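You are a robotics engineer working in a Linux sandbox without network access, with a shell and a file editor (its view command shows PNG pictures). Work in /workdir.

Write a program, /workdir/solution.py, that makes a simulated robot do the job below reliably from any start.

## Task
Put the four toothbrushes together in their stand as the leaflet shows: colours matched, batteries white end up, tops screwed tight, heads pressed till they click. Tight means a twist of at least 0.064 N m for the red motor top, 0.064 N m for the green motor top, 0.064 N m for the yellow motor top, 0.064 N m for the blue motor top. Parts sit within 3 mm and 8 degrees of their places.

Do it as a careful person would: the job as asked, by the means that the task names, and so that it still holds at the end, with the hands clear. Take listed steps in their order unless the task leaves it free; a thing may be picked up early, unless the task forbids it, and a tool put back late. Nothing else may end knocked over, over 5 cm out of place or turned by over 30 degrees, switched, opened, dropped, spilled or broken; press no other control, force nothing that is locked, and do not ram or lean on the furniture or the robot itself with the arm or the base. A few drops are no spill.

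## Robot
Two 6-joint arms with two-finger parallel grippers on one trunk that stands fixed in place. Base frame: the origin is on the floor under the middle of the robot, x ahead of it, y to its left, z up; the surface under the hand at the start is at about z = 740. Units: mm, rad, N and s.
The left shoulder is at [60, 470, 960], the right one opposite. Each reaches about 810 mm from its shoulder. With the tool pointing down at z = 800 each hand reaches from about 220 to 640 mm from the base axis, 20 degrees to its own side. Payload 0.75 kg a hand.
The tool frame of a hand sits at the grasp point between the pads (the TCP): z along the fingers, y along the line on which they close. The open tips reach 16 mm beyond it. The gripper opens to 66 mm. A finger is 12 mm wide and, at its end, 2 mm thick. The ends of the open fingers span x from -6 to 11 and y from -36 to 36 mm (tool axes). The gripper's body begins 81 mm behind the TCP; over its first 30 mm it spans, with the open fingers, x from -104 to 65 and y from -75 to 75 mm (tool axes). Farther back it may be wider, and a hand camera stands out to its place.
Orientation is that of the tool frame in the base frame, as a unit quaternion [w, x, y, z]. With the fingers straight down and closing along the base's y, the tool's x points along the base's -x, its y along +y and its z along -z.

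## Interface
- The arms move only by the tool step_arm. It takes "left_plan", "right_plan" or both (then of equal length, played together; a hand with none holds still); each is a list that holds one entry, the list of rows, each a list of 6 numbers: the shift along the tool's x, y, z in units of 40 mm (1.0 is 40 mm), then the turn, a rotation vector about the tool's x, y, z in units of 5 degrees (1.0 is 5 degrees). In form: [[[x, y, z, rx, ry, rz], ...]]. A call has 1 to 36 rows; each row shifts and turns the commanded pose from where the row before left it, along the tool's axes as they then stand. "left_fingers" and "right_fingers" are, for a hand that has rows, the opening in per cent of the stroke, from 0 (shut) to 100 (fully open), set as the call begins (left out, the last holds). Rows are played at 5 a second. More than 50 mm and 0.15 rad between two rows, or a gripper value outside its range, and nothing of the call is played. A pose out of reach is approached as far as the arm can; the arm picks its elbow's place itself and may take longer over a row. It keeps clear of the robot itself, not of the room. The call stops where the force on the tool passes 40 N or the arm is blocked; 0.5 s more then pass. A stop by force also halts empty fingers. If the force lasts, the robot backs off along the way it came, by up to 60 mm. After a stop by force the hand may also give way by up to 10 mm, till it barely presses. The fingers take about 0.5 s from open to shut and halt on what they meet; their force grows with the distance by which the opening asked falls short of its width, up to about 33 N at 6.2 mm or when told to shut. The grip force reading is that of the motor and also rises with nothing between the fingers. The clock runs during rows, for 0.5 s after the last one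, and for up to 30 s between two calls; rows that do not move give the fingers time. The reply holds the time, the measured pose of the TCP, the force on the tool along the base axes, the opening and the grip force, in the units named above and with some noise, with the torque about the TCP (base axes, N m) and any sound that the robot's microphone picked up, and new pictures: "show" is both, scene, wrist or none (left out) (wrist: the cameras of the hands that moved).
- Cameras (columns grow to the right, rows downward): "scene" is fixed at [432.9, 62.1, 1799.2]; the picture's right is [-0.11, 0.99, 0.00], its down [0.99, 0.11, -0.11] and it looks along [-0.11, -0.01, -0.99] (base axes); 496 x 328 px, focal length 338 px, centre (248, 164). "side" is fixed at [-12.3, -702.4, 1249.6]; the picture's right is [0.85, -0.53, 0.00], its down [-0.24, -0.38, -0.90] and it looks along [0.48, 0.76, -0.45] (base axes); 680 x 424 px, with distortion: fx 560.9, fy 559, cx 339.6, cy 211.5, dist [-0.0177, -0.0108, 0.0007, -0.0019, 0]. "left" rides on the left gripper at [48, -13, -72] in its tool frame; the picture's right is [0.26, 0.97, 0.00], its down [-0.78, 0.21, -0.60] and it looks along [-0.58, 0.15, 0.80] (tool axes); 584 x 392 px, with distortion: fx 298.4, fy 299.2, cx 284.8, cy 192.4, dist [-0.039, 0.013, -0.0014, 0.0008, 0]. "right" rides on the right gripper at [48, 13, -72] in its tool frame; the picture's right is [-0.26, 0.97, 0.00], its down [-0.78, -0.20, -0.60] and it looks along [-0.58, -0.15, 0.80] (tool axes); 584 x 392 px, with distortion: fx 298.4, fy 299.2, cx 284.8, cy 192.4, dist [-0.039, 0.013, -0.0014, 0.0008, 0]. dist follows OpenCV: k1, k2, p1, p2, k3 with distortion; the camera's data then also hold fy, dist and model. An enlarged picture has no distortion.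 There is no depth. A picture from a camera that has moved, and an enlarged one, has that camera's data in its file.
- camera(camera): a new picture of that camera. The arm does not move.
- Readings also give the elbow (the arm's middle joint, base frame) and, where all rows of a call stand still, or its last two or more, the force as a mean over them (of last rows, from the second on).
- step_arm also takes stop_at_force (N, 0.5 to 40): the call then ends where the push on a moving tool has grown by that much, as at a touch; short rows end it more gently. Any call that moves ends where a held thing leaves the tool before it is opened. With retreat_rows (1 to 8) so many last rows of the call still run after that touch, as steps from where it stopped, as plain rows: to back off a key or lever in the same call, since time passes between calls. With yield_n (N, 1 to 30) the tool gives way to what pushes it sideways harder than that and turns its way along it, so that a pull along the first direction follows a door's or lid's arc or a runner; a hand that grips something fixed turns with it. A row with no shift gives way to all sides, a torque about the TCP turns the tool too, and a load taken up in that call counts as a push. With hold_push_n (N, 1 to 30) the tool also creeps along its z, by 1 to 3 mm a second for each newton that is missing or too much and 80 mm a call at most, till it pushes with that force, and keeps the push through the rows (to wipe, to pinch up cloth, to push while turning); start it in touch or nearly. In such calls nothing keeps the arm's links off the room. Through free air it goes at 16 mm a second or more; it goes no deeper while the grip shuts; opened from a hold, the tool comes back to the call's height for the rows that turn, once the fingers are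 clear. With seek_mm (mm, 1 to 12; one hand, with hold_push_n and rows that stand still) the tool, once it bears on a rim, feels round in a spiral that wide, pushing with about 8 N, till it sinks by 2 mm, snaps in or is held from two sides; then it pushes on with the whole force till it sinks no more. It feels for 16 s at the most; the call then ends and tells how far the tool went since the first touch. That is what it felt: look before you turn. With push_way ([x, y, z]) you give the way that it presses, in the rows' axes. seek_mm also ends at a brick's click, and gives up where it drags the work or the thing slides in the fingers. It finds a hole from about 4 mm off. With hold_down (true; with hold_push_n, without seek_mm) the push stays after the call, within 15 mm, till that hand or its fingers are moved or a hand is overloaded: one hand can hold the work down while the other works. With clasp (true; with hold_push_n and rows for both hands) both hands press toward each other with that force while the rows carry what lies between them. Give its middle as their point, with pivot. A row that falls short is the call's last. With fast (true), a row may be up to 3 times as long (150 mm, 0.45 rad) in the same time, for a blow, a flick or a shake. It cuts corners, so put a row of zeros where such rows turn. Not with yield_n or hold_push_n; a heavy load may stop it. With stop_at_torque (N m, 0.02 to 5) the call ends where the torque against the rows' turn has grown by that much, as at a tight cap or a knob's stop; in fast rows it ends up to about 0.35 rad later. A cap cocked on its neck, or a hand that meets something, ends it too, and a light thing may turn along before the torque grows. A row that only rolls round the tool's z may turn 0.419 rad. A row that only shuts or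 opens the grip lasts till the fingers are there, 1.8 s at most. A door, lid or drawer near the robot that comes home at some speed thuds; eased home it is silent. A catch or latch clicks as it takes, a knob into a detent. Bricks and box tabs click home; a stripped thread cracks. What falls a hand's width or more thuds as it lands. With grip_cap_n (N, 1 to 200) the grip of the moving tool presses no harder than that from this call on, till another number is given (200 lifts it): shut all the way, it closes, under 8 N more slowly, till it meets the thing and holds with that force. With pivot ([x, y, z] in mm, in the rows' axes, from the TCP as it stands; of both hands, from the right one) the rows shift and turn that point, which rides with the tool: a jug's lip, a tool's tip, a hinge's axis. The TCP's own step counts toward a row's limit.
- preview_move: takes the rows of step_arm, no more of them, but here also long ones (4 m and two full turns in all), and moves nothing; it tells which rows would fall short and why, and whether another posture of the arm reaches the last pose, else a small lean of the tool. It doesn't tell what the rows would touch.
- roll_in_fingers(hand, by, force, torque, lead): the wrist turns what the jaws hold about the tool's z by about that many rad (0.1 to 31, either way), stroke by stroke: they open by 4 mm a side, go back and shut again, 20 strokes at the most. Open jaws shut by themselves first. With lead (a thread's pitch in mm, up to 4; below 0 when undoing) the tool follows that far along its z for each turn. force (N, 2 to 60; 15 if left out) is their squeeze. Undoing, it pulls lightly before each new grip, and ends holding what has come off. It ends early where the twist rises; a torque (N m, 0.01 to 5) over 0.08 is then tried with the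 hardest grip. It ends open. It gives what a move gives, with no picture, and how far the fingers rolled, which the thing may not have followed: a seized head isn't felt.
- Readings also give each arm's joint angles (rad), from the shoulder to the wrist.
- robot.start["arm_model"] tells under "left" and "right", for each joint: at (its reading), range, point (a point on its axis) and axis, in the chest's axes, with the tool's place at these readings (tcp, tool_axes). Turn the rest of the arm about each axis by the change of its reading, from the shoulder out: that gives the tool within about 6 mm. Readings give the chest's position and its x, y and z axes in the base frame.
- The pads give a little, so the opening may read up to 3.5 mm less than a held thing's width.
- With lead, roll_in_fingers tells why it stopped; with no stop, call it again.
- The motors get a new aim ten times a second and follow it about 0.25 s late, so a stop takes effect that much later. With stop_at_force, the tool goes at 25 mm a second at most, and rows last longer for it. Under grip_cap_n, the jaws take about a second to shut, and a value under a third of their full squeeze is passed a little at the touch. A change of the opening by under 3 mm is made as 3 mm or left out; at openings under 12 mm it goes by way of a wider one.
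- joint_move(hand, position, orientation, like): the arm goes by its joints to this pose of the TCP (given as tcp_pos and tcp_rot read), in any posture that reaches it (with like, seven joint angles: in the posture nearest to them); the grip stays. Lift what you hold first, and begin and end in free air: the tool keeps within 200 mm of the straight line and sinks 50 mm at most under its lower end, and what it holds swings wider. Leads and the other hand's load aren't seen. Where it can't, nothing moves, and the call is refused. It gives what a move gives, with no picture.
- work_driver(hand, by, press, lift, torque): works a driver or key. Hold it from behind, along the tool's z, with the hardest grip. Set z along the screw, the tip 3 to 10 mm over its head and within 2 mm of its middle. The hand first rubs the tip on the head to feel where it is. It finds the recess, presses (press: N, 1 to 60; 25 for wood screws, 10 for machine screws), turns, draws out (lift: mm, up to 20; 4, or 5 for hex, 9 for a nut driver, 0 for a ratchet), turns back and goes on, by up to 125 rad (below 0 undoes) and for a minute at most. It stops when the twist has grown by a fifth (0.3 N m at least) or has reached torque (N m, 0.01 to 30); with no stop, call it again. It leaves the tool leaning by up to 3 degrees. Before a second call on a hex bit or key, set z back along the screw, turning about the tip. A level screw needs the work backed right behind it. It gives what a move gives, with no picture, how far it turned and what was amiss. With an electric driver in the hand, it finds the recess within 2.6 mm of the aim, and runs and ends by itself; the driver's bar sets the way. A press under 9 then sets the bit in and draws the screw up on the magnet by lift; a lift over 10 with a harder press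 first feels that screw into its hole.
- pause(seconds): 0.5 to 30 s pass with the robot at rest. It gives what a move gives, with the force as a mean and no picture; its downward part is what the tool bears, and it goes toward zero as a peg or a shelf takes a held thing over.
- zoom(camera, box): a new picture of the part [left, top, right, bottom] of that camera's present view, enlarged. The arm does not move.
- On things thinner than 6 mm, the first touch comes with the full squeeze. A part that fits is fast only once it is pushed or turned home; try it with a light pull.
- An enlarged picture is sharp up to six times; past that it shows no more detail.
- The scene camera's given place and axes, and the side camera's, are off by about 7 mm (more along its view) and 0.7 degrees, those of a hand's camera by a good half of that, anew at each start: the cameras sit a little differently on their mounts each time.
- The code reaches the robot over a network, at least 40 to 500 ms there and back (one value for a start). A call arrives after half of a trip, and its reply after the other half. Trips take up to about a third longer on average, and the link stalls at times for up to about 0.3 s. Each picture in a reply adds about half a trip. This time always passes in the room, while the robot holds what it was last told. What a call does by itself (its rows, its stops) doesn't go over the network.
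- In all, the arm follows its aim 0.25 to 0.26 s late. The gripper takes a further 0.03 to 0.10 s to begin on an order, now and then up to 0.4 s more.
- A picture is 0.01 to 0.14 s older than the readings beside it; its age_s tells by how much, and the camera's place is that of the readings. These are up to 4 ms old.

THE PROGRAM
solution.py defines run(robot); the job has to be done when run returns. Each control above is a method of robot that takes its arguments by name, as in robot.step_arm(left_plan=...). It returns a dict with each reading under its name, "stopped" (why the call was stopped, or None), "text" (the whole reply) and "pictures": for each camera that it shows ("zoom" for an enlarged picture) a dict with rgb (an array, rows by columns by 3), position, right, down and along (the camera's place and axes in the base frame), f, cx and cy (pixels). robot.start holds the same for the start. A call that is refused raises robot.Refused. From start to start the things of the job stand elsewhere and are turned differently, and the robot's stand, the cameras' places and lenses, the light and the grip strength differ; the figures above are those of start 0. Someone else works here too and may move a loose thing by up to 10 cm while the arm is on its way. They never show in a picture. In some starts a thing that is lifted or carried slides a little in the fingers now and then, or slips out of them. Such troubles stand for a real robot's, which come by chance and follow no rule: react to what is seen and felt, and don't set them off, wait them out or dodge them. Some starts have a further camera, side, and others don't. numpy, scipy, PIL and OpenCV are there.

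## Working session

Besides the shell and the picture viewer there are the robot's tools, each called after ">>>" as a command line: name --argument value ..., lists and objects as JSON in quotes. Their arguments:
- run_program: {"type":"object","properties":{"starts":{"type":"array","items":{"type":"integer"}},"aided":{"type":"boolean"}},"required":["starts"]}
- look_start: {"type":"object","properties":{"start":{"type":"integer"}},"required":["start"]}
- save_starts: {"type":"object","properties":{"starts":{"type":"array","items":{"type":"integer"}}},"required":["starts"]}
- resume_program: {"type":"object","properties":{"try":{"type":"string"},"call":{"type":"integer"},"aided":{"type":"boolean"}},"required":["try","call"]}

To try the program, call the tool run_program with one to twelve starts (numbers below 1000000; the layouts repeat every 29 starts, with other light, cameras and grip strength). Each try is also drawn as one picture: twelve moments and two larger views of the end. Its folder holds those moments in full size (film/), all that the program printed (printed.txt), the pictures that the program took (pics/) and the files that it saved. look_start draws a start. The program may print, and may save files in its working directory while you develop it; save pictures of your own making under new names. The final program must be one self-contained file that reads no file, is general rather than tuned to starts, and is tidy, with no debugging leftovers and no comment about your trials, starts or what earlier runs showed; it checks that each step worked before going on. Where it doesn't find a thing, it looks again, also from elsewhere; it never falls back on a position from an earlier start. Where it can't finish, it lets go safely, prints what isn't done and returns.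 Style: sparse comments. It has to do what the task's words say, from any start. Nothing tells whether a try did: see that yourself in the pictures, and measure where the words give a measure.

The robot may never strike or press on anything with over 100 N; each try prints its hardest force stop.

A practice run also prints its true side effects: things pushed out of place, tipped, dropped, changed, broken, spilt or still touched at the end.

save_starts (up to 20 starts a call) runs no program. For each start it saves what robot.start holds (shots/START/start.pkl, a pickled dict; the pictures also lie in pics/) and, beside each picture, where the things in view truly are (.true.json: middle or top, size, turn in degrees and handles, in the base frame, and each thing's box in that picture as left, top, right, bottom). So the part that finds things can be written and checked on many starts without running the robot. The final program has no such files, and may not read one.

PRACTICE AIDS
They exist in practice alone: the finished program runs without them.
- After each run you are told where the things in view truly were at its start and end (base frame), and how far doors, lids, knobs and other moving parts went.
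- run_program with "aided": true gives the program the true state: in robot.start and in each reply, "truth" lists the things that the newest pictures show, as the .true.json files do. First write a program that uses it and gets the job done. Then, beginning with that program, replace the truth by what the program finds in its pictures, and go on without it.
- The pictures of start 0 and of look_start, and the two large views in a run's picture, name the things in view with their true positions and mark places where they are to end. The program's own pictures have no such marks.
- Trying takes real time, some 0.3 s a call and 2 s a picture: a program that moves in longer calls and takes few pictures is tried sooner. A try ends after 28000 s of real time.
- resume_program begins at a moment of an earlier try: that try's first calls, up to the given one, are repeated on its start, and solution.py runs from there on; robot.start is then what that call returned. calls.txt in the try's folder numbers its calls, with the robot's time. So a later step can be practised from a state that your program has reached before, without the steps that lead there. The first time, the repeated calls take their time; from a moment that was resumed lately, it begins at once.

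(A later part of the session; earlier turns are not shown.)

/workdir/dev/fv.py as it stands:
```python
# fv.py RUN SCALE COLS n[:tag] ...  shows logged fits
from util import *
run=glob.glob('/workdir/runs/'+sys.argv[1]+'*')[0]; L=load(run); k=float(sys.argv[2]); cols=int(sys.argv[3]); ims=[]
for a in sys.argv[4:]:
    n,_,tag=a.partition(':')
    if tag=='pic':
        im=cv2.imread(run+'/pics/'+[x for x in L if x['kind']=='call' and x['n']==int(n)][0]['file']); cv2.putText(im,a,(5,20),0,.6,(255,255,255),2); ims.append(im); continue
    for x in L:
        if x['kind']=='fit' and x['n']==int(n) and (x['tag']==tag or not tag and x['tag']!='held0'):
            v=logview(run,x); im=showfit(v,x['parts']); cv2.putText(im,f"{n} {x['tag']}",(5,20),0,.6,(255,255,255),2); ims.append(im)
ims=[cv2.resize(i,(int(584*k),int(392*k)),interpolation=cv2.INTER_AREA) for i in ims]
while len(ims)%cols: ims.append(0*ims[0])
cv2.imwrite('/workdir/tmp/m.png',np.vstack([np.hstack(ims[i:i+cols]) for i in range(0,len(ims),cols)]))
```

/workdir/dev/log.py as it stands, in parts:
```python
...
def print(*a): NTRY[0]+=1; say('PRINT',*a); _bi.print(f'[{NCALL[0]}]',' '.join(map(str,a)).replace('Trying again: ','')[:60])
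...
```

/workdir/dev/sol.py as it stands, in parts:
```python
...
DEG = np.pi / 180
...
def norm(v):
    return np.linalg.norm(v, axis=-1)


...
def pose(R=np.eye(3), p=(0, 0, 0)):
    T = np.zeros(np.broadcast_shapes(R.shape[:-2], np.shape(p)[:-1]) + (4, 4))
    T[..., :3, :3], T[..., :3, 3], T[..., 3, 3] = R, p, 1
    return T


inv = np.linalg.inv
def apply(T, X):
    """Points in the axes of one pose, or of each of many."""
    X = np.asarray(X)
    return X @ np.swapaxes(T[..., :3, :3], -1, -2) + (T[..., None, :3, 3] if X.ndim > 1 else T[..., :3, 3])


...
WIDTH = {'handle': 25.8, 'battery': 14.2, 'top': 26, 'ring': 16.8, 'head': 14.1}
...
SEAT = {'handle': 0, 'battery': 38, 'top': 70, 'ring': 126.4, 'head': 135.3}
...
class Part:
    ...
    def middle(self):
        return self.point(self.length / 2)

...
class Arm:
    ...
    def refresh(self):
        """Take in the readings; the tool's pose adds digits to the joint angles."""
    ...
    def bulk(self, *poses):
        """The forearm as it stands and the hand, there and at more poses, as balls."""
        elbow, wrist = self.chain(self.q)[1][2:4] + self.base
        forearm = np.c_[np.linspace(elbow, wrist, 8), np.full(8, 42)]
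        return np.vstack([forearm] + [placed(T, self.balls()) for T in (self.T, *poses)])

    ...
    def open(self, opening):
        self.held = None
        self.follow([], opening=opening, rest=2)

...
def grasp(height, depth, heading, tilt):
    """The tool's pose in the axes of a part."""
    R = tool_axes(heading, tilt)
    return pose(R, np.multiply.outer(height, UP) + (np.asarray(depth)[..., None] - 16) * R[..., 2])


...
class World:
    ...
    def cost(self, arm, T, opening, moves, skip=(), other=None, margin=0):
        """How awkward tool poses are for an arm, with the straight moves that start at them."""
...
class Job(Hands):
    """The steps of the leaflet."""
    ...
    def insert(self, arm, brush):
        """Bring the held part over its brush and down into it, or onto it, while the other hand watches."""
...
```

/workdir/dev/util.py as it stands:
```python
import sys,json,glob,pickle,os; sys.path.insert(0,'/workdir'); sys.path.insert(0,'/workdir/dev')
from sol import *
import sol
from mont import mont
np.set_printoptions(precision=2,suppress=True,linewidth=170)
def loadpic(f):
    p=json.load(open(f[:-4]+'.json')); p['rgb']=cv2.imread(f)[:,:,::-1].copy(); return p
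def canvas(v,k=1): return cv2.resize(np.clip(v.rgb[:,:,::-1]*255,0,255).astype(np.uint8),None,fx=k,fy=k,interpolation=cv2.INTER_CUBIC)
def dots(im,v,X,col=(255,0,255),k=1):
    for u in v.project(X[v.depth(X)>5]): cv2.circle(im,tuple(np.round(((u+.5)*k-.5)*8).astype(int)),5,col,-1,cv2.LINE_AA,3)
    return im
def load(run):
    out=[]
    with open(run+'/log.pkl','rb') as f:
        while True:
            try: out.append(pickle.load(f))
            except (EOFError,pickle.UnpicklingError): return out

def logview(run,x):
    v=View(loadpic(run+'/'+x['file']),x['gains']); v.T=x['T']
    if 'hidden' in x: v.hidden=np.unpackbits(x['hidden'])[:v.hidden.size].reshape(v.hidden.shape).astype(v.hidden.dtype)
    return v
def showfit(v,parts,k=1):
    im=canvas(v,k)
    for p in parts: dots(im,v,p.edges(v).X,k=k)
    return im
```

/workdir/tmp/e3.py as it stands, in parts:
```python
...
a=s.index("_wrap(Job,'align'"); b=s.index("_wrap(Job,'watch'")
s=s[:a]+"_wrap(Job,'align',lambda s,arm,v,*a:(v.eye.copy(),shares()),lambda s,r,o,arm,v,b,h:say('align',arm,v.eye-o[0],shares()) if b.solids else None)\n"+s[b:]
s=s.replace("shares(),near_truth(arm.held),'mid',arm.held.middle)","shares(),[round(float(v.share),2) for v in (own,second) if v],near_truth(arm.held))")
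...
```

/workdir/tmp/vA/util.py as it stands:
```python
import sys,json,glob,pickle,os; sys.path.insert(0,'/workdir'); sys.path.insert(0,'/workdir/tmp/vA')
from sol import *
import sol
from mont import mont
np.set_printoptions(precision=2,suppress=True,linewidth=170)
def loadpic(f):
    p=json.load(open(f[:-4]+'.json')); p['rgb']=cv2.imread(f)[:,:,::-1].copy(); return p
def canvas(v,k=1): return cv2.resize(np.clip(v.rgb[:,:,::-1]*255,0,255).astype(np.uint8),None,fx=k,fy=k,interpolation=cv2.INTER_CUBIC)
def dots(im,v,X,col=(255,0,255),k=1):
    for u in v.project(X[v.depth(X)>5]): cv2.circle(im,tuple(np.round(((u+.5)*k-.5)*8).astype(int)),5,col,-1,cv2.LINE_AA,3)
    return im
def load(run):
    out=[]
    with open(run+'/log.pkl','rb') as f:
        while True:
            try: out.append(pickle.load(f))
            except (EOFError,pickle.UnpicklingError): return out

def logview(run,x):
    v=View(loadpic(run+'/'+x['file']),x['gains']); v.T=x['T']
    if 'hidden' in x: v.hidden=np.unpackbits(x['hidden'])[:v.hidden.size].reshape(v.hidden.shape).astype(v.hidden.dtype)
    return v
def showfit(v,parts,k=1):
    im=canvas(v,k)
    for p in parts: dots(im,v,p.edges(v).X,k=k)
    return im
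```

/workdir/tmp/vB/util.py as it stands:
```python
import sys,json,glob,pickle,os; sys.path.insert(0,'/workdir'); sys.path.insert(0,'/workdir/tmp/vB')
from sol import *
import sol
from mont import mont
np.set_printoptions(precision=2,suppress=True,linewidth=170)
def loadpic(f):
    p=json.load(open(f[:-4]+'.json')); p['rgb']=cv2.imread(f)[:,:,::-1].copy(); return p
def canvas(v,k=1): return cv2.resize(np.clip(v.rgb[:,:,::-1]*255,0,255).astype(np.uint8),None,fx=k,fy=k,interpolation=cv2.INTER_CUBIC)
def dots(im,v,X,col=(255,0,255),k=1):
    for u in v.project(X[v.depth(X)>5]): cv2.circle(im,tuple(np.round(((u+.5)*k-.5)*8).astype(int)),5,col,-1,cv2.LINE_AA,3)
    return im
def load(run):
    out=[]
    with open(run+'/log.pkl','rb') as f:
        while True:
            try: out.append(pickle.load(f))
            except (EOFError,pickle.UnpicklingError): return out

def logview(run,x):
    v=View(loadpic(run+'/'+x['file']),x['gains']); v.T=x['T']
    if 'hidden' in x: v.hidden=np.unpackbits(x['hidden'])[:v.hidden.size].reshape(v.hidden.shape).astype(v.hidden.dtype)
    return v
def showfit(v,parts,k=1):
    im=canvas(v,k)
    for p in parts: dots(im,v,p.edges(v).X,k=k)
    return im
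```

```bash
cd /workdir && export OMP_NUM_THREADS=1; ./lv 033_start126 200 330 "view\|align\|>" | cut -c1-150 | grep "bear\|draw\|held\|plan\|watch" | sed 's/turn \[[^]]*\]//; s/Tq.*//' | head -48; python3 - <<'E'
import sys; sys.path.insert(0,'dev')
from util import *
L=load('/workdir/runs/033_start126')
for x in L:
    if x['kind']=='call' and 184<=x['n']<=202 and 'left_tcp_pos' in x['r']: r=x['r']; print(x['n'],r['left_tcp_pos'],r['left_wrist_force'],r['left_joint angles'],len(x['kw'].get('left_plan',[[]])[0]),[(t['name'][:6],t['centre'],t['tilt']) for t in r.get('truth') or [] if abs(t['centre'][0]-386)<12 and abs(t['centre'][1]-100)<12])
E
```

```text
[200 538s]   bear 2.50  moved [-3.8 -5.4 -1.6] foot [ 0.3 -0.5 78. ] F [-3.7, 3.2, 6.4] 
[201 555s]   bear 4 3 moved [ 0.1 -1.8 -1.8] foot [ 0.7 -2.8 76.2] F [5.3, -7.0, 13.7] 
[203 561s]   watch right from [-129. -179.  139.]
[204 561s]   held True foot [1.9 0.8 2.4]  [0.67] [0.82, 0.41] TRUE [384.0, 101.0, 886.0] t2 y-113.0
[204 561s]   draw way [0.7 0.7 0. ] lean 10.00
[208 565s]   held True foot [ 0.8 -0.7  0.8]  [0.81] [0.86, 0.72] TRUE [387.0, 106.0, 875.0] t10 y-85.0
[214 578s]   bear 2.50  moved [-2. -5. -1.] foot [ 3.3 -1.2 77.9] F [-1.8, 3.2, 4.9] 
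[215 595s]   bear 4 3 moved [ 1.2 -1.9 -2.5] foot [ 5.  -3.3 75.5] F [5.0, -4.1, 14.1] 
[220 599s]   held True foot [1.2 1.2 4.1]  [0.53, 0.82, 0.4, 0.46, 0.49, 0.42, 0.79, 0.42, 0.23] [0.31, 0.12] TRUE [386.0, 103
[226 612s]   bear 2.50  moved [-1.8 -3.6 -1.2] foot [ 3.6 -0.4 78.1] F [-5.4, 7.8, 6.1] 
[227 629s]   bear 4 3 moved [ 0.8 -1.2 -2. ] foot [ 4.6 -1.8 76.1] F [4.5, -3.6, 12.6] 
[229 635s]   watch right from [-177.  -46.   42.]
[230 635s]   held True foot [-0.7 -0.   4.5]  [0.71] [0.59, 0.8] TRUE [385.0, 101.0, 883.0] t1 y-48.0
[230 635s]   draw way [0.7 0.7 0. ] lean 10.00
[234 638s]   held True foot [-0.6 -0.7  0.3]  [0.66] [0.6, 0.68] TRUE [389.0, 105.0, 872.0] t11 y-36.0
[237 648s]   bear 2.50  moved [-0.6 -2.3 -0.5] foot [ 3.8 -0.3 80.6] F [-3.0, 7.3, 5.5] 
[238 665s]   bear 4 3 moved [ 0.4 -1.6 -1.5] foot [ 4.3 -1.9 79.1] F [3.7, -4.2, 11.5] 
[243 669s]   held True foot [2.1 1.6 0.5]  [0.78] [0.8, 0.7] TRUE [390.0, 105.0, 872.0] t9 y-11.0
[247 680s]   bear 2.50  moved [-0.2 -1.5 -0.3] foot [ 3.6  1.  80.1] F [-2.9, 6.0, 6.0] 
[248 696s]   bear 4 3 moved [ 0.2  0.5 -1.5] foot [ 3.9  1.3 78.6] F [0.4, 0.3, 5.6] 
[251 714s]    held True foot [-1.4  0.3 -0.3]  [0.72] [0.72] TRUE [375.0, 287.0, 821.0] t1 y147.0
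[252 714s]    held True foot [-0.9  1.  -0.2]  [0.78] [0.78] TRUE [375.0, 287.0, 821.0] t1 y147.0
[255 719s]    bear 1.50  moved [-0.1  0.1 -4.9] foot [ -9.7 186.5  -7. ] F [-0.7, 0.1, 2.9] 
[257 722s]  plan battery left cost 3.54 take 20 give 20 open 24.20 tip s 30.36 
[259 725s]  plan battery left cost 3.48 take 20 give 20 open 24.20 tip s 30.36 
[266 743s]   watch right from [  18. -211.   81.]
[267 743s]   held True foot [-0.4  0.2  0.1]  [0.94] [0.92, 0.89] TRUE [385.0, 100.0, 887.0] t1 y-172.0
[267 743s]   draw way [-0.7 -0.7  0. ] lean 10.00
[271 746s]   held True foot [-2.3  0.5 -0.4]  [0.89] [0.84, 0.88] TRUE [381.0, 97.0, 871.0] t11 y-172.0
[274 756s]   bear 2.50  moved [ 3.4  2.4 -0.7] foot [-0.9 -2.7 78.6] F [-5.0, 4.8, 5.7] 
[275 772s]   bear 4 3 moved [-0.   0.3 -1.4] foot [-0.9 -2.6 77.2] F [-0.2, -0.7, 5.1] 
[280 776s]   held True foot [0.2 1.7 2. ]  [0.73] [0.76, 0.67] TRUE [381.0, 95.0, 873.0] t14 y-172.0
[284 787s]   bear 2.50  moved [ 3.3  2.  -0.5] foot [-0.2 -5.1 81. ] F [-5.4, 3.5, 4.6] 
[285 804s]   bear 4 3 moved [ 1.4  0.1 -1.4] foot [ 1.2 -4.9 79.6] F [-5.9, 5.2, 6.4] 
[287 812s]   watch right from [-168.  -43.   68.]
[288 812s]   held True foot [ 3.6 -1.5 -0.8]  [0.91] [0.89, 0.86] TRUE [386.0, 93.0, 881.0] t4 y178.0
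[288 812s]   draw way [-0.7 -0.7  0. ] lean 10.00
[292 816s]   held True foot [-0.  -2.7  0.1]  [0.48, 0.49, 0.53, 0.27, 0.32, 0.66, 0.26, 0.53, 0.4] [0.59, 0.23] TRUE [379.0, 97.
[297 828s]   bear 2.50  moved [ 3.3  0.4 -0.7] foot [-0.6 -4.8 77.8] F [-6.2, 3.3, 4.8] 
[298 845s]   bear 4 3 moved [ 1.7  0.8 -0.5] foot [ 1.3 -4.1 77.3] F [3.2, -2.3, 4.2] 
[303 849s]   held True foot [2.  0.6 3.3]  [0.47, 0.47, 0.48, 0.62, 0.12, 0.12, 0.18, 0.17, 0.22] [0.23, 0.18] TRUE [379.0, 99
[307 861s]   bear 2.50  moved [ 5.7  1.3 -1.5] foot [ 0.7 -2.9 78.6] F [-4.2, 4.4, 6.2] 
[308 877s]   bear 4 3 moved [-0.2  3.9  0.1] foot [ 0.3  0.8 78.7] F [-3.2, 1.8, 4.4] 
[310 882s]   watch right from [-111. -154.  120.]
[311 882s]   held True foot [ 1.6  0.9 -0.6]  [0.76] [0.71, 0.76] TRUE [383.0, 102.0, 885.0] t2 y-164.0
[311 882s]   draw way [-0.7 -0.7  0. ] lean 10.00
[315 886s]   held True foot [-0.2 -0.1  0. ]  [0.88] [0.9, 0.8] TRUE [380.0, 98.0, 872.0] t11 y-161.0
[320 898s]   bear 2.50  moved [ 5.3  2.1 -1.5] foot [ 1.8 -2.6 77.3] F [-5.0, 2.6, 4.8] 
186 [385.6, 96.2, 885.4] [-6.8, 6.9, -0.8] [0.782, 0.538, 0.0, 1.395, 0.197, 1.171, -0.576] 5 [('red br', [384.0, 100.0, 798.0], 180), ('purple', [385.0, 101.0, 865.0], 10)]
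187 [387.1, 95.8, 887.1] [-8.1, 6.9, -0.1] [0.782, 0.538, 0.0, 1.386, 0.192, 1.176, -0.583] 2 [('red br', [384.0, 100.0, 798.0], 180), ('purple', [387.0, 101.0, 867.0], 10)]
188 [388.1, 94.9, 886.9] [-1.4, 1.5, 1.1] [0.782, 0.538, 0.0, 1.386, 0.192, 1.171, -0.579] 2 [('red br', [384.0, 100.0, 798.0], 180), ('purple', [388.0, 100.0, 867.0], 10)]
189 [387.8, 93.2, 886.1] [0.9, -0.9, 2.6] [0.782, 0.539, 0.0, 1.389, 0.202, 1.161, -0.583] 2 [('red br', [384.0, 100.0, 798.0], 180), ('purple', [387.0, 98.0, 866.0], 10)]
190 [384.1, 87.5, 883.3] [-1.0, 1.0, 4.9] [0.864, 0.545, 0.0, 1.379, 0.012, 1.152, -0.435] 29 [('red br', [384.0, 101.0, 798.0], 180), ('purple', [388.0, 96.0, 863.0], 1)]
191 [384.6, 86.2, 881.1] [2.4, -3.6, 8.3] [0.866, 0.548, 0.0, 1.381, 0.009, 1.141, -0.45] 3 [('red br', [385.0, 100.0, 798.0], 178), ('purple', [388.0, 95.0, 863.0], 2)]
192 [382.6, 88.8, 906.2] [0.0, -0.6, -5.6] [0.866, 0.51, 0.0, 1.358, 0.009, 1.203, -0.435] 4 [('red br', [384.0, 101.0, 798.0], 180), ('purple', [386.0, 97.0, 888.0], 2)]
193 [387.0, 95.6, 904.1] [6.9, -8.1, -0.1] [0.784, 0.503, 0.0, 1.386, 0.188, 1.187, -0.569] 2 [('red br', [384.0, 101.0, 798.0], 180), ('purple', [387.0, 101.0, 886.0], 9)]
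194 [387.9, 95.8, 896.8] [0.3, 0.0, 2.6] [0.777, 0.517, 0.0, 1.389, 0.202, 1.176, -0.583] 6 [('red br', [384.0, 101.0, 798.0], 180), ('purple', [388.0, 101.0, 879.0], 10)]
197 [386.4, 96.1, 888.0] [8.5, -8.0, -0.4] [0.777, 0.499, 0.0, 1.454, 0.216, 1.094, -0.738] 6 [('red br', [384.0, 101.0, 798.0], 180), ('purple', [386.0, 101.0, 869.0], 10)]
198 [386.2, 96.4, 883.6] [7.4, -7.0, -2.3] [0.777, 0.496, 0.0, 1.477, 0.218, 1.061, -0.742] 4 [('red br', [384.0, 101.0, 798.0], 180), ('purple', [386.0, 100.0, 865.0], 10)]
199 [386.1, 96.3, 882.4] [-0.5, 1.5, 4.3] [0.777, 0.496, 0.0, 1.482, 0.222, 1.054, -0.749] 1 [('red br', [384.0, 101.0, 798.0], 180), ('purple', [386.0, 100.0, 864.0], 10)]
200 [380.6, 89.6, 881.6] [-3.7, 3.2, 6.4] [0.862, 0.504, 0.0, 1.454, 0.023, 1.07, -0.583] 28 [('red br', [384.0, 101.0, 798.0], 180), ('purple', [385.0, 97.0, 863.0], 0)]
201 [380.9, 87.9, 880.0] [5.3, -7.0, 13.7] [0.864, 0.504, 0.0, 1.461, 0.026, 1.052, -0.569] 3 [('red br', [384.0, 100.0, 798.0], 178), ('purple', [384.0, 96.0, 863.0], 2)]
202 [378.9, 93.1, 900.6] [-0.1, 0.5, -4.6] [0.86, 0.466, 0.0, 1.454, 0.023, 1.105, -0.585] 4 [('red br', [384.0, 102.0, 798.0], 180), ('purple', [383.0, 101.0, 884.0], 3)]
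```

```bash
cd /workdir && export OMP_NUM_THREADS=1; grep -n "red handle" runs/033_start126/log.txt | grep -v found | cut -c1-200; grep -o "red handle\[[^]]*\]t[0-9]*" runs/033_start126/log.txt | head -2; n=$(grep "measure red handle" runs/033_start126/log.txt | sed 's/^\[\([0-9]*\).*/\1:measure/' | tr '\n' ' '); m=$(grep "inspect red handle" runs/033_start126/log.txt | sed 's/^\[\([0-9]*\).*/\1:inspect/'); python3 dev/fv.py 033_start126 0.75 4 $n $m; grep -h "measure .* handle" runs/033*/log.txt | sed 's/.*nudge \[[^]]*\] //; s/TRUE.*\] t/ t/' | awk '{print $1 $NF $(NF-1)}' | tr '\n' ' ' | cut -c1-1200
```

```text
49:[66 199s] plan red handle left cost 8.91 take 80 give 80 open 35.80 tip s 56.26 
51:[66 199s]  plan red handle left cost 8.91 take 80 give 80 open 35.80 tip s 56.26 
53:[69 210s]   refind red handle False [376.  382.6 753.8]
54:[69 210s]  measure red handle True moved [ 0.8  1.5 -1. ] tilt 90 nudge [ 0.  0. -1.] [0.8, 0.51, 0.13, 0.79, 0.79, 0.8, 0.79, 0.78] TRUE [368.0, 382.0, 753.0] t90 y-173.0
55:[69 210s]  plan red handle left cost 7.78 take 70 give 70 open 35.80 tip s 42.92 
71:[93 266s]  inspect red handle True [-0.6  0.1  0.7] [ 0.1 -0.2  0.8] [0.77, 0.62, 0.68, 0.74] TRUE [384.0, 100.0, 798.0] t180 y-14.0
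red handle[375 381 754]t92
[0.71,y-51.0t0 [0.04,y82.0t0 [0.3,y-52.0t0 [0.82,y2.0t0 [0.32,y180.0t0 [0.75,y4.0t90 [0.17,y-52.0t0 [0.3,y-44.0t0 [0.64,y-90.0t0 [0.77,y94.0t0 [0.56,y-101.0t0 [0.82,y-81.0t0 [0.43,y-90.0t0 [0.54,y-90.0t0 [0.11,y59.0t0 [0.36,y52.0t0 [0.08,y-134.0t0 [0.44,y78.0t0 [0.26,y-95.0t0 [0.63,y-90.0t0 [0.83,y0.0t0 [0.16,y161.0t0 [0.76,y-90.0t0 [0.24,y56.0t0 [0.79,y75.0t90 [0.82,y180.0t90 [0.5,y-109.0t0 [0.28,y-90.0t0 [0.61,y-65.0t0 [0.66,y166.0t0 [0.76,y-123.0t0 [0.41,y-45.0t0 [0.39,y139.0t0 [0.93,y-90.0t0 [0.72,y-176.0t90 [0.28,y-73.0t0 [0.75,y-90.0t0 [0.87,y-139.0t0 [0.79,y94.0t90 [0.66,y94.0t90 [0.64,y136.0t90 [0.42,y-52.0t0 [0.47,y-136.0t0 [0.48,y76.0t0 [0.23,y-90.0t0 [0.91,y-90.0t0 [0.72,y-3.0t0 [0.8,y-173.0t90 [0.8,y-90.0t0 [0.87,y-90.0t0 [0.26,y140.0t0 [0.39,y-163.0t0 [0.62,y-1.0t90 [0.91,y105.0t0 
```

View /workdir/tmp/m.png

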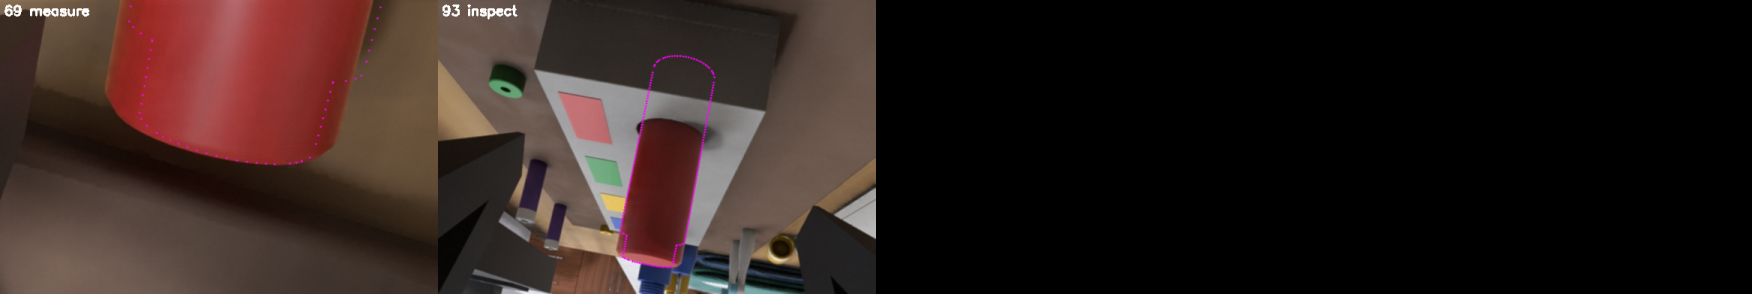

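```bash
cd /workdir && export OMP_NUM_THREADS=1; grep -h "hold " runs/033*/log.txt | awk '{print $4,$5,$6,$8,$9,$10}' | sort | uniq -c | sort -k2,2 -k7,7n | awk '{printf "%s %s/%s t%s %s c%s; ", substr($2,1,1),$3,int($4),$5,int($6),$7}'; echo; python3 - <<'E'
import sys; sys.path.insert(0,'dev')
from util import *
run='/workdir/runs/033_start119'; job=Job.__new__(Job); job.__dict__.update(pickle.load(open(run+'/state_482.pkl','rb')))
w=job.world; b=w.brushes['red']; print(b.foot,[a.base for a in job.arms],[a.fix[3:9]/DEG for a in job.arms])
print([(str(p),p.middle.round()) for p in w.parts])
headings, tilts = np.arange(0, 360, 5) * DEG, np.arange(50, 101, 5) * DEG
G = grasp(np.array([46, 52, 58])[:, None, None], 6, headings, tilts[:, None]); T=pose(p=b.foot)@G
for holder,turner in (job.arms,job.arms[::-1]):
    c=w.cost(holder,T,WIDTH['handle']+8,[(0,0),(25,0),(55,0)],[b]); print(holder.side,'hold options',np.isfinite(c).sum(),[(int(tilts[j]/DEG),int(headings[k]/DEG),round(c[:,j,k].min(),1)) for j in range(len(tilts)) for k in [c[:,j].min(0).argmin()]])
    print('  headings',sorted({int(headings[k]/DEG+.5) for k in np.nonzero(np.isfinite(c))[2]}))
    Gt=grasp(SEAT['top'] + 33, 9, headings, np.arange(-30,91,6)[:, None]*DEG); ct=w.cost(turner,pose(p=b.foot)@Gt,36,[(0,0),(25,0),(60,0)],[b]); print(turner.side,'turn alone',[(t,int(np.isfinite(r).sum())) for t,r in zip(range(-30,91,6),ct)])
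E
```

```text
l 70/61 t-12 45 c4.59; l 70/61 t48 45 c5.96; l 70/61 t48 45 c5.97; l 80/59 t18 45 c6.01; l 80/59 t-18 45 c6.99; l 80/59 t-24 25 c7.26; l 75/60 t30 25 c7.30; l 75/60 t30 25 c7.35; l 80/59 t-24 25 c7.61; l 70/61 t-30 25 c7.65; l 60/63 t48 45 c8.36; l 60/63 t54 15 c13.41; l 60/63 t54 15 c13.51; r 70/61 t-12 45 c4.28; r 75/60 t30 45 c4.78; r 70/61 t-30 45 c4.83; r 80/59 t36 45 c4.85; r 70/61 t-12 45 c4.91; r 70/61 t-12 45 c4.92; r 70/61 t-12 45 c4.95; r 70/61 t-12 45 c4.96; r 65/62 t-18 45 c5.23; r 85/58 t12 45 c5.26; r 85/58 t12 45 c5.27; r 60/63 t24 45 c5.29; r 60/63 t-24 45 c5.36; r 60/63 t-24 45 c5.37; r 60/63 t24 45 c5.38; r 85/58 t-18 45 c5.40; r 70/61 t42 45 c5.49; r 60/63 t30 45 c5.54; r 60/63 t30 45 c5.55; r 60/63 t30 45 c5.56; r 70/61 t42 45 c5.58; r 70/61 t42 45 c5.64; r 70/61 t42 45 c5.65; r 80/59 t18 45 c5.81; r 70/49 t-12 45 c6.37; r 70/49 t0 45 c6.40; r 70/49 t24 25 c7.05; 
[441.72 193.17 758.  ] [array([12.33, -5.92, -0.79]), array([ 8.16, -3.24, -0.51])] [array([ 0.37, -0.04, -0.06,  0.75,  0.66,  0.65]), array([-0.28,  0.06,  0.07, -1.31,  1.85, -1.31])]
[('yellow top', array([ 479., -151.,  764.])), ('green top', array([510., 382., 765.])), ('head', array([ 522., -137.,  785.])), ('head', array([526., 335., 785.])), ('head', array([525., 274., 785.])), ('head', array([510., -77., 785.])), ('blue ring', array([330., -17., 754.])), ('yellow ring', array([359.,  22., 754.])), ('green ring', array([300., 224., 744.])), ('red ring', array([316., 337., 754.]))]
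left hold options 452 [(50, 245, np.float64(1.4)), (55, 250, np.float64(1.4)), (59, 250, np.float64(1.6)), (65, 280, np.float64(1.8)), (70, 280, np.float64(1.9)), (75, 280, np.float64(2.2)), (80, 280, np.float64(2.7)), (85, 275, np.float64(4.2)), (90, 0, np.float64(inf)), (95, 0, np.float64(inf)), (100, 0, np.float64(inf))]
  headings [0, 5, 10, 15, 20, 25, 30, 35, 200, 205, 210, 215, 220, 225, 230, 235, 240, 245, 250, 255, 260, 265, 270, 275, 280, 285, 290, 295, 300, 305, 310, 315, 330, 335, 340, 345, 350, 355]
right turn alone [(-30, 0), (-24, 0), (-18, 0), (-12, 0), (-6, 0), (0, 0), (6, 0), (12, 0), (18, 0), (24, 0), (30, 0), (36, 0), (42, 0), (48, 0), (54, 0), (60, 1), (66, 1), (72, 0), (78, 0), (84, 0), (90, 0)]
right hold options 0 [(50, 0, np.float64(inf)), (55, 0, np.float64(inf)), (59, 0, np.float64(inf)), (65, 0, np.float64(inf)), (70, 0, np.float64(inf)), (75, 0, np.float64(inf)), (80, 0, np.float64(inf)), (85, 0, np.float64(inf)), (90, 0, np.float64(inf)), (95, 0, np.float64(inf)), (100, 0, np.float64(inf))]
  headings []
left turn alone [(-30, 61), (-24, 70), (-18, 69), (-12, 69), (-6, 69), (0, 68), (6, 68), (12, 67), (18, 67), (24, 67), (30, 61), (36, 49), (42, 44), (48, 43), (54, 46), (60, 43), (66, 41), (72, 38), (78, 31), (84, 23), (90, 11)]
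```

```bash
cd /workdir && f() { echo "### $1 $3"; ./lv 033_start$1 $2 $3 "view\|align" | cut -c1-175 | sed 's/turn \[[^]]*\]//; s/Tq.*//' | tail -$4; }; f 119 140 154 5; f 120 505 519 4; f 120 752 760 6; f 122 55 67 5; f 123 440 448 4; f 123 630 643 5; f 124 195 200 5; f 124 630 670 14; f 124 885 895 4;  f 124 925 939 4; f 125 770 778 4; f 125 875 889 5; f 118 738 746 4
```

```text
### 119 154
[154 398s]   bear 4 3 moved [-6.   6.2 -0.1] foot [-1.4 13.6 26.7] F [2.9, 1.0, 10.8] 
[154 398s]   !! insert the straight way is out of reach
[154 398s]  !! mount the straight way is out of reach
[154 398s] PRINT Trying again: the straight way is out of reach.
[154 398s] let_go
### 120 519
[519 1298s]   !! insert the left hand does not get to its place
[519 1298s]  !! mount the left hand does not get to its place
[519 1298s] PRINT Trying again: the left hand does not get to its place.
[519 1298s] let_go
### 120 760
[755 1879s]  settle [-0.6 -0.7  0.4] n 3 bend 0.99
[759 1884s]  settle [-0.7 -1.8 -4.8] n 4 bend 1.01
[760 1885s]   !! close the fingers did not close on the part
[760 1885s]  !! mount the fingers did not close on the part
[760 1885s] PRINT Trying again: the fingers did not close on the part.
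[760 1885s] let_go
### 122 67
[67 190s]  !! mount the blue handle is not in its place
[67 190s] PRINT Trying again: the blue handle is not in its place.
[67 190s] let_go
[67 190s] === MOUNT handle blue brush
[67 190s]  plan blue handle right cost 3.36 take 20 give 20 open 35.80 tip s 48.60 
### 123 448
[448 1095s]   !! settle the right hand does not get to its place
[448 1095s]  !! tighten the right hand does not get to its place
[448 1095s] PRINT Trying again: the right hand does not get to its place.
[448 1095s] let_go
### 123 643
[643 1489s]    !! settle the straight way is out of reach
[643 1489s]   !! insert the straight way is out of reach
[643 1489s]  !! mount the straight way is out of reach
[643 1489s] PRINT Trying again: the straight way is out of reach.
[643 1489s] let_go
### 124 200
[200 511s]    !! settle stopped in row 2 (right hand): the arm was blocked (hand on the other arm); the commanded pose is now the measured one
[200 511s]   !! insert stopped in row 2 (right hand): the arm was blocked (hand on the other arm); the commanded pose is now the measured one
[200 511s]  !! mount stopped in row 2 (right hand): the arm was blocked (hand on the other arm); the commanded pose is now the measured one
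[200 511s] PRINT Trying again: stopped in row 2 (right hand): the arm was blocked (hand on the other arm); the commanded pose is now the measured one.
[200 511s] let_go
### 124 670
[655 1537s]   settle [ 0.3  0.6 -0.1] n 2 bend 0.44
[656 1539s]   closed 24.60 33.40
[657 1544s]   bear 3  moved [ 3.9 -1.1 -0.3] F [-10.8, 8.8, 5.3] 
[661 1553s]   settle [0.9 1.1 0. ] n 2 bend 0.44
[662 1555s]   closed 24.30 32.80
[663 1560s]   bear 3  moved [ 3.1 -0.9  0.1] F [-11.7, 10.0, 5.3] 
[666 1568s]   settle [-0.2 -0.1  1.9] n 1 bend 0.46
[667 1570s]   closed 24.30 32.60
[668 1575s]   bear 3  moved [ 2.1 -1.8  0.1] F [-12.9, 8.9, 6.0] 
[670 1578s]  !! tighten the green top had not caught its thread
[670 1578s] PRINT Trying again: the green top had not caught its thread.
[670 1578s] let_go
[670 1578s] === tighten green brush
[670 1578s]  hold right 85 58.87 turn 12 45.00 5.26
### 124 895
[895 2008s]   !! top_height the yellow top is not seen
[895 2008s]  !! tighten the yellow top is not seen
[895 2008s] PRINT Trying again: the yellow top is not seen.
[895 2008s] let_go
### 124 939
[939 2106s] PRINT Trying again: the blue ring has slid too far in the fingers.
[939 2106s] let_go
[939 2106s]  put_away
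[939 2106s]   set_down
### 125 778
[778 1944s]   !! top_height the yellow top is not seen
[778 1944s]  !! tighten the yellow top is not seen
[778 1944s] PRINT Trying again: the yellow top is not seen.
[778 1944s] let_go
### 125 889
[889 2225s]    !! settle the straight way is out of reach
[889 2225s]   !! insert the straight way is out of reach
[889 2225s]  !! mount the straight way is out of reach
[889 2225s] PRINT Trying again: the straight way is out of reach.
[889 2225s] let_go
### 118 746
[745 1670s] PRINT Trying again: stopped in row 3 (right hand): the force on the tool passed its limit at 40 N (the readings are from after the stop); the commanded pose is now
[745 1670s] let_go
[746 1672s]  put_away
[746 1672s]   set_down
```

```bash
cd /workdir && export OMP_NUM_THREADS=1; python3 - <<'E'
import sys; sys.path.insert(0,'dev')
from util import *
def calls(s,a,b,side):
    L=load(f'/workdir/runs/033_start{s}'); print('##',s)
    for x in L:
        if x['kind']=='call' and a<=x['n']<=b and 'left_tcp_pos' in x['r']:
            r=x['r']; sd=side or ('left' if 'left_plan' in x['kw'] else 'right'); print(x['n'],sd[0],r[sd+'_tcp_pos'],r[sd+'_wrist_force'],np.delete(r[sd+'_joint angles'],2),r[sd+'_gripper_width'],len(x['kw'].get(sd+'_plan',[[]])[0]))
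job=Job.__new__(Job); job.__dict__.update(pickle.load(open('/workdir/runs/033_start119/state_482.pkl','rb'))); print(job.arms[0].low,job.arms[0].high)
calls(119,152,154,0); calls(123,640,643,0); calls(125,886,889,0); calls(120,513,519,0); calls(123,443,448,0); calls(120,755,760,0)
E
./lv 033_start120 500 518 "view" | cut -c1-150 | sed 's/turn \[[^]]*\]//; s/Tq.*//' | tail -7;  ./lv 033_start124 176 199 "view\|align" | cut -c1-150 | sed 's/turn \[[^]]*\]//; s/Tq.*//' | tail -7; ./lv 033_start120 745 755 | cut -c1-190 | grep "measure\|plan"; ./lv 033_start123 425 447 | cut -c1-150 | tail -9
```

```text
[-3.05 -1.82  0.03 -3.05 -1.83 -3.05] [3.05 1.22 3.11 3.05 2.2  3.05]
## 119
152 r [432.8, 80.6, 848.1] [-3.5, -6.1, 5.7] [ 0.86  1.11  0.52  0.41  1.18 -0.68] 24.6 1
153 r [432.5, 89.3, 847.5] [-3.8, -4.9, 6.1] [ 0.91  1.15  0.44  0.27  1.19 -0.62] 24.4 24
154 r [426.1, 95.3, 847.4] [2.9, 1.0, 10.8] [ 0.92  1.18  0.36  0.26  1.23 -0.58] 24.4 3
## 123
640 r [391.6, 61.1, 894.9] [3.5, 12.8, -5.5] [ 1.27  0.81  1.26 -1.39  0.97 -1.13] 24.4 2
641 r [393.8, 58.6, 882.1] [-0.2, 1.2, 2.4] [ 1.27  0.83  1.27 -1.4   0.96 -1.1 ] 24.4 5
## 125
887 l [470.0, 37.3, 924.4] [-0.1, -0.2, 2.2] [ 1.07  0.64  1.41 -1.24  0.92 -1.4 ] 15.5 6
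## 120
513 l [416.1, 111.1, 864.1] [-3.3, 9.2, 2.4] [ 1.16  0.72  1.62 -1.34  1.26 -0.87] 24.4 12
516 l [416.0, 110.6, 862.3] [-2.8, 7.5, 2.4] [ 1.16  0.72  1.62 -1.34  1.26 -0.87] 24.4 16
517 l [416.1, 110.4, 862.4] [-3.6, 6.6, 2.3] [ 1.16  0.72  1.62 -1.34  1.26 -0.87] 24.4 3
518 l [416.2, 110.2, 862.5] [-3.9, 5.7, 2.9] [ 1.16  0.72  1.62 -1.34  1.26 -0.87] 24.4 3
519 l [416.4, 110.1, 862.5] [-2.3, 5.1, 1.7] [ 1.16  0.72  1.62 -1.34  1.26 -0.87] 24.4 3
## 123
443 r [390.8, 193.6, 876.0] [9.9, 17.4, -4.1] [ 1.07  1.04  0.76  0.35  0.42 -0.4 ] 36.3 2
444 r [386.7, 193.6, 869.0] [-10.3, -14.2, 2.3] [ 1.01  1.13  0.6   0.71  0.65 -0.89] 36.3 3
445 r [388.9, 191.4, 866.7] [-9.0, -13.1, 2.2] [ 1.    1.14  0.6   0.73  0.66 -0.91] 36.3 2
446 r [393.7, 190.0, 864.9] [-1.0, -2.6, 2.0] [ 0.99  1.14  0.59  0.71  0.65 -0.89] 36.3 2
447 r [391.9, 192.4, 872.7] [-9.8, -13.4, 1.5] [ 0.99  1.15  0.56  0.72  0.67 -0.9 ] 36.3 2
448 r [393.1, 192.7, 878.6] [13.8, 16.8, -3.8] [ 0.99  1.14  0.57  0.71  0.67 -0.9 ] 36.3 2
## 120
755 r [295.7, 10.2, 767.5] [-4.8, -10.7, 1.8] [ 1.17  0.88  1.18 -0.18  1.09  1.44] 21.8 2
756 r [296.3, 12.0, 764.7] [1.0, 7.2, 16.2] [ 1.17  0.88  1.19 -0.18  1.07  1.44] 22.9 3
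757 r [296.2, 11.6, 764.8] [0.3, 8.7, 16.2] [ 1.17  0.87  1.2  -0.18  1.05  1.44] 22.1 2
758 r [296.9, 10.8, 764.6] [-1.6, -1.9, 9.4] [ 1.17  0.88  1.19 -0.18  1.06  1.45] 21.8 2
759 r [297.0, 10.9, 764.7] [0.7, 9.1, 16.1] [ 1.17  0.87  1.2  -0.18  1.05  1.45] 22.1 2
760 r [298.1, 10.7, 765.1] [0.5, 6.4, 14.0] [ 1.17  0.87  1.2  -0.19  1.05  1.44] 0.0 3
[513 1291s]   > ['left hand out of reach, approached as far as the arm can: row 7 (row 7: the arm would meet the other arm; short by 4.0 mm and 0.017 
[515 1291s]   align left [0. 0. 0.] [0.41]
[515 1291s]   align right [ 0.1 -0.2  0. ] [0.59]
[515 1291s]   held True foot [ 0.7 -0.3 -0.3]  [0.64] [0.8, 0.44] TRUE [427.0, 118.0, 871.0] t7 y-150.0
[516 1294s]    > ['left hand out of reach, approached as far as the arm can: row 9 (row 9: the arm would meet the other arm; short by 3.0 mm and 0.0 r
[517 1295s]    > ['left hand out of reach, approached as far as the arm can: row 2 (row 2: the arm would meet the other arm; short by 18.0 mm and 0.05
[518 1296s]    > ['left hand out of reach, approached as far as the arm can: row 2 (row 2: the arm would meet the other arm; short by 18.0 mm and 0.05
[184 470s]   draw way [-0.7  0.7  0. ] lean 10.00
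[188 473s]   held True foot [-1.2 -0.7 -1. ]  [0.59, 0.52, 0.53, 0.26, 0.25, 0.53, 0.37, 0.52, 0.36] [0.24, 0.45] TRUE [480.0,
[190 477s]   settle [-0.5 -0.7 -0.3] n 2 bend 0.82
[192 485s]   bear 2.50  moved [ 3.2 -0.6 -1.4] foot [ 1.8  5.9 80.4] F [-5.3, -2.2, 6.6] 
[193 502s]    > ['the right tool went since the first touch: [-0.4, -1.1, -1.0]']
[193 502s]   bear 4 3 moved [-0.5 -1.3 -1.3] foot [ 1.5  4.3 79.1] F [1.6, 2.1, 7.1] 
[198 506s]   held True foot [-0.2  0.6 -0.2]  [0.81] [0.69, 0.88] TRUE [493.0, -91.0, 884.0] t10 y-42.0
[746 1849s] plan blue ring left cost 7.24 take 0 give 0 open 26.80 tip s 3.40 STAGE [310.  20. 750.] [0. 0. 1.]
[746 1849s]  plan blue ring left cost 7.24 take 0 give 0 open 26.80 tip s 3.40 STAGE [310.  20. 750.] [0. 0. 1.]
[748 1858s]  measure blue ring True moved [-0.7 -0.9  0.1] tilt 1 nudge [0.  0.  1.8] [0.87, 0.91, 0.13, 0.91, 0.04, 0.88, 0.91, 0.69] TRUE [294.0, 14.0, 744.0] t0 y106.0
[748 1858s]  plan blue ring right cost 5.59 take 10 give 10 open 26.80 tip s 3.43 
[751 1872s]  measure blue ring True moved [1.  1.3 0.1] tilt 1 nudge [0. 0. 1.] [0.91, 0.91, 0.23, 0.09, 0.91, 0.09, 0.91, 0.91] TRUE [294.0, 14.0, 744.0] t0 y106.0
[751 1872s]  plan blue ring right cost 6.36 take 10 give 10 open 21.80 tip s 5.22 
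[432 1069s]  settle [ 0.8 -0.8  0.5] n 1 bend 1.94
[434 1072s]  settle [ 0.7 -0.1 -0.1] n 2 bend 1.93
[435 1073s]  closed 24.90 30.40
[436 1073s]  top z 6.29 [0.53] TRUE [384.0, 202.0, 868.0] t0 y-61.0
[437 1080s]  view 485_right unlocated
[437 1080s]  align right [-0.8  0.1  0. ] [0.87]
[439 1083s]  settle [ 0.5 -2.1  4. ] n 2 bend 0.70
[440 1085s]  settle [-0.7  0.7  3.2] n 1 bend 0.40
[441 1086s]  closed 25.30 14.70
```

```bash
cd /workdir && export OMP_NUM_THREADS=1; python3 - <<'E'
import sys; sys.path.insert(0,'dev')
from util import *
np.set_printoptions(precision=3)
run='/workdir/runs/033_start123'; L=load(run)
for x in L:
    if x['kind']=='call' and 438<=x['n']<=448 and 'left_tcp_pos' in x['r']:
        r=x['r']; rows=np.array(x['kw']['right_plan'][0]); print(x['n'],r['right_tcp_pos'],np.delete(r['right_joint angles'],2),(rows[:,:3].sum(0)*40).round(1),(rows[:,3:].sum(0)*5).round(1),len(rows),r['text'][:0])
print([l[:170] for l in open(run+'/log.txt') if l.startswith(tuple(f'[{n} ' for n in range(438,449))) and '>' in l])
class FL: pass
for s,n in((120,513),(120,519),(124,200)):
    run=f'/workdir/runs/033_start{s}'; L=load(run); snaps=[int(f.split('_')[-1][:-4]) for f in glob.glob(run+'/state_*.pkl')]
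    job=Job.__new__(Job); job.__dict__.update(pickle.load(open(f'{run}/state_{max(k for k in snaps if k<n)}.pkl','rb')))
    job.link.readings=[x for x in L if x['kind']=='call' and x['n']==n][0]['r']
    for a in job.arms: a.refresh()
    A,B=[a.bulk() for a in job.arms]; D=norm(A[:,None,:3]-B[None,:,:3])-A[:,None,3]-B[None,:,3]; i,j=np.unravel_index(D.argmin(),D.shape)
    print(s,n,'gap',D.min().round(1),'left ball',i,apply(inv(job.arms[0].T),A[i,:3]).round(),A[i,3],'right ball',j,apply(inv(job.arms[1].T),B[j,:3]).round(),B[j,3],'forearm gaps',D[:8].min().round(),D[:,:8].min().round())
E
grep -h "other arm\|itself" runs/033*/log.txt | cut -c1-12 | wc -l; grep -c "other arm" runs/033*/log.txt | tr '\n' ' ' | sed 's/runs.033_start//g; s/.log.txt//g'; grep -h "out of reach, appr" runs/033*/log.txt | grep -v "other arm" | cut -c1-200 | head -5
```

```text
438 [388.0, 157.1, 882.7] [ 0.972  0.941  0.927  0.845  0.581 -1.059] [-4.6 -1.3 18.4] [0.2 0.  0.1] 3 
439 [388.1, 162.1, 887.4] [ 0.974  0.953  0.895  0.848  0.588 -1.056] [-6.1  0.6  1.1] [-0.2 -0.9 -0.5] 2 
440 [391.8, 189.8, 865.4] [ 0.997  1.138  0.6    0.712  0.653 -0.895] [ 1.3 -1.6 35. ] [ 0.1  0.4 -0.1] 5 
441 [391.3, 190.6, 865.3] [ 0.997  1.141  0.593  0.724  0.656 -0.906] [0. 0. 0.] [0. 0. 0.] 3 
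442 [390.9, 191.3, 862.9] [ 1.068  1.056  0.761  0.344  0.428 -0.4  ] [-34.6  -0.9 -21. ] [13.2 -2.5  8. ] 4 
443 [390.8, 193.6, 876.0] [ 1.072  1.038  0.763  0.347  0.421 -0.4  ] [0. 0. 0.] [0. 0. 0.] 2 
444 [386.7, 193.6, 869.0] [ 1.007  1.134  0.599  0.709  0.649 -0.888] [33.2  0.3 17.9] [-13.1   2.2  -8.6] 3 
445 [388.9, 191.4, 866.7] [ 0.998  1.138  0.597  0.728  0.66  -0.906] [ 4.3 -2.6 -0.5] [-0.2  0.3  0.3] 2 
446 [393.7, 190.0, 864.9] [ 0.995  1.143  0.59   0.712  0.654 -0.894] [ 0.6 -3.3 -0.3] [0.8 0.1 0.2] 2 
447 [391.9, 192.4, 872.7] [ 0.995  1.147  0.565  0.717  0.674 -0.895] [-9.1  5.4 -2. ] [-1.  -0.8 -0.8] 2 
448 [393.1, 192.7, 878.6] [ 0.995  1.136  0.569  0.714  0.668 -0.901] [-31.5  -1.  -20.1] [ 1.3 -2.4 -1. ] 2 
[]
120 513 gap -9.0 left ball 7 [  -0.   -0. -200.] 42.0 right ball 29 [-12.  45. -35.] 11.830186449384774 forearm gaps -9.0 114.0
120 519 gap -9.5 left ball 7 [  -0.   -0. -200.] 42.0 right ball 29 [-12.  45. -35.] 11.830186449384774 forearm gaps -10.0 114.0
124 200 gap -3.9 left ball 89 [ -93.    9. -109.] 19.0 right ball 89 [ -93.    9. -109.] 19.0 forearm gaps 101.0 89.0
14
116:0 117:0 118:0 119:0 120:9 121:0 122:0 123:0 124:5 125:0 126:0 127:0 [705 1793s]  > ['right hand out of reach, approached as far as the arm can: row 1 (row 1: the arm is stretched; short by 0.0 mm and 0.052 rad)']
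[711 1806s]  > ['right hand out of reach, approached as far as the arm can: row 1 (row 1: the arm is stretched; short by 0.0 mm and 0.052 rad)']
```

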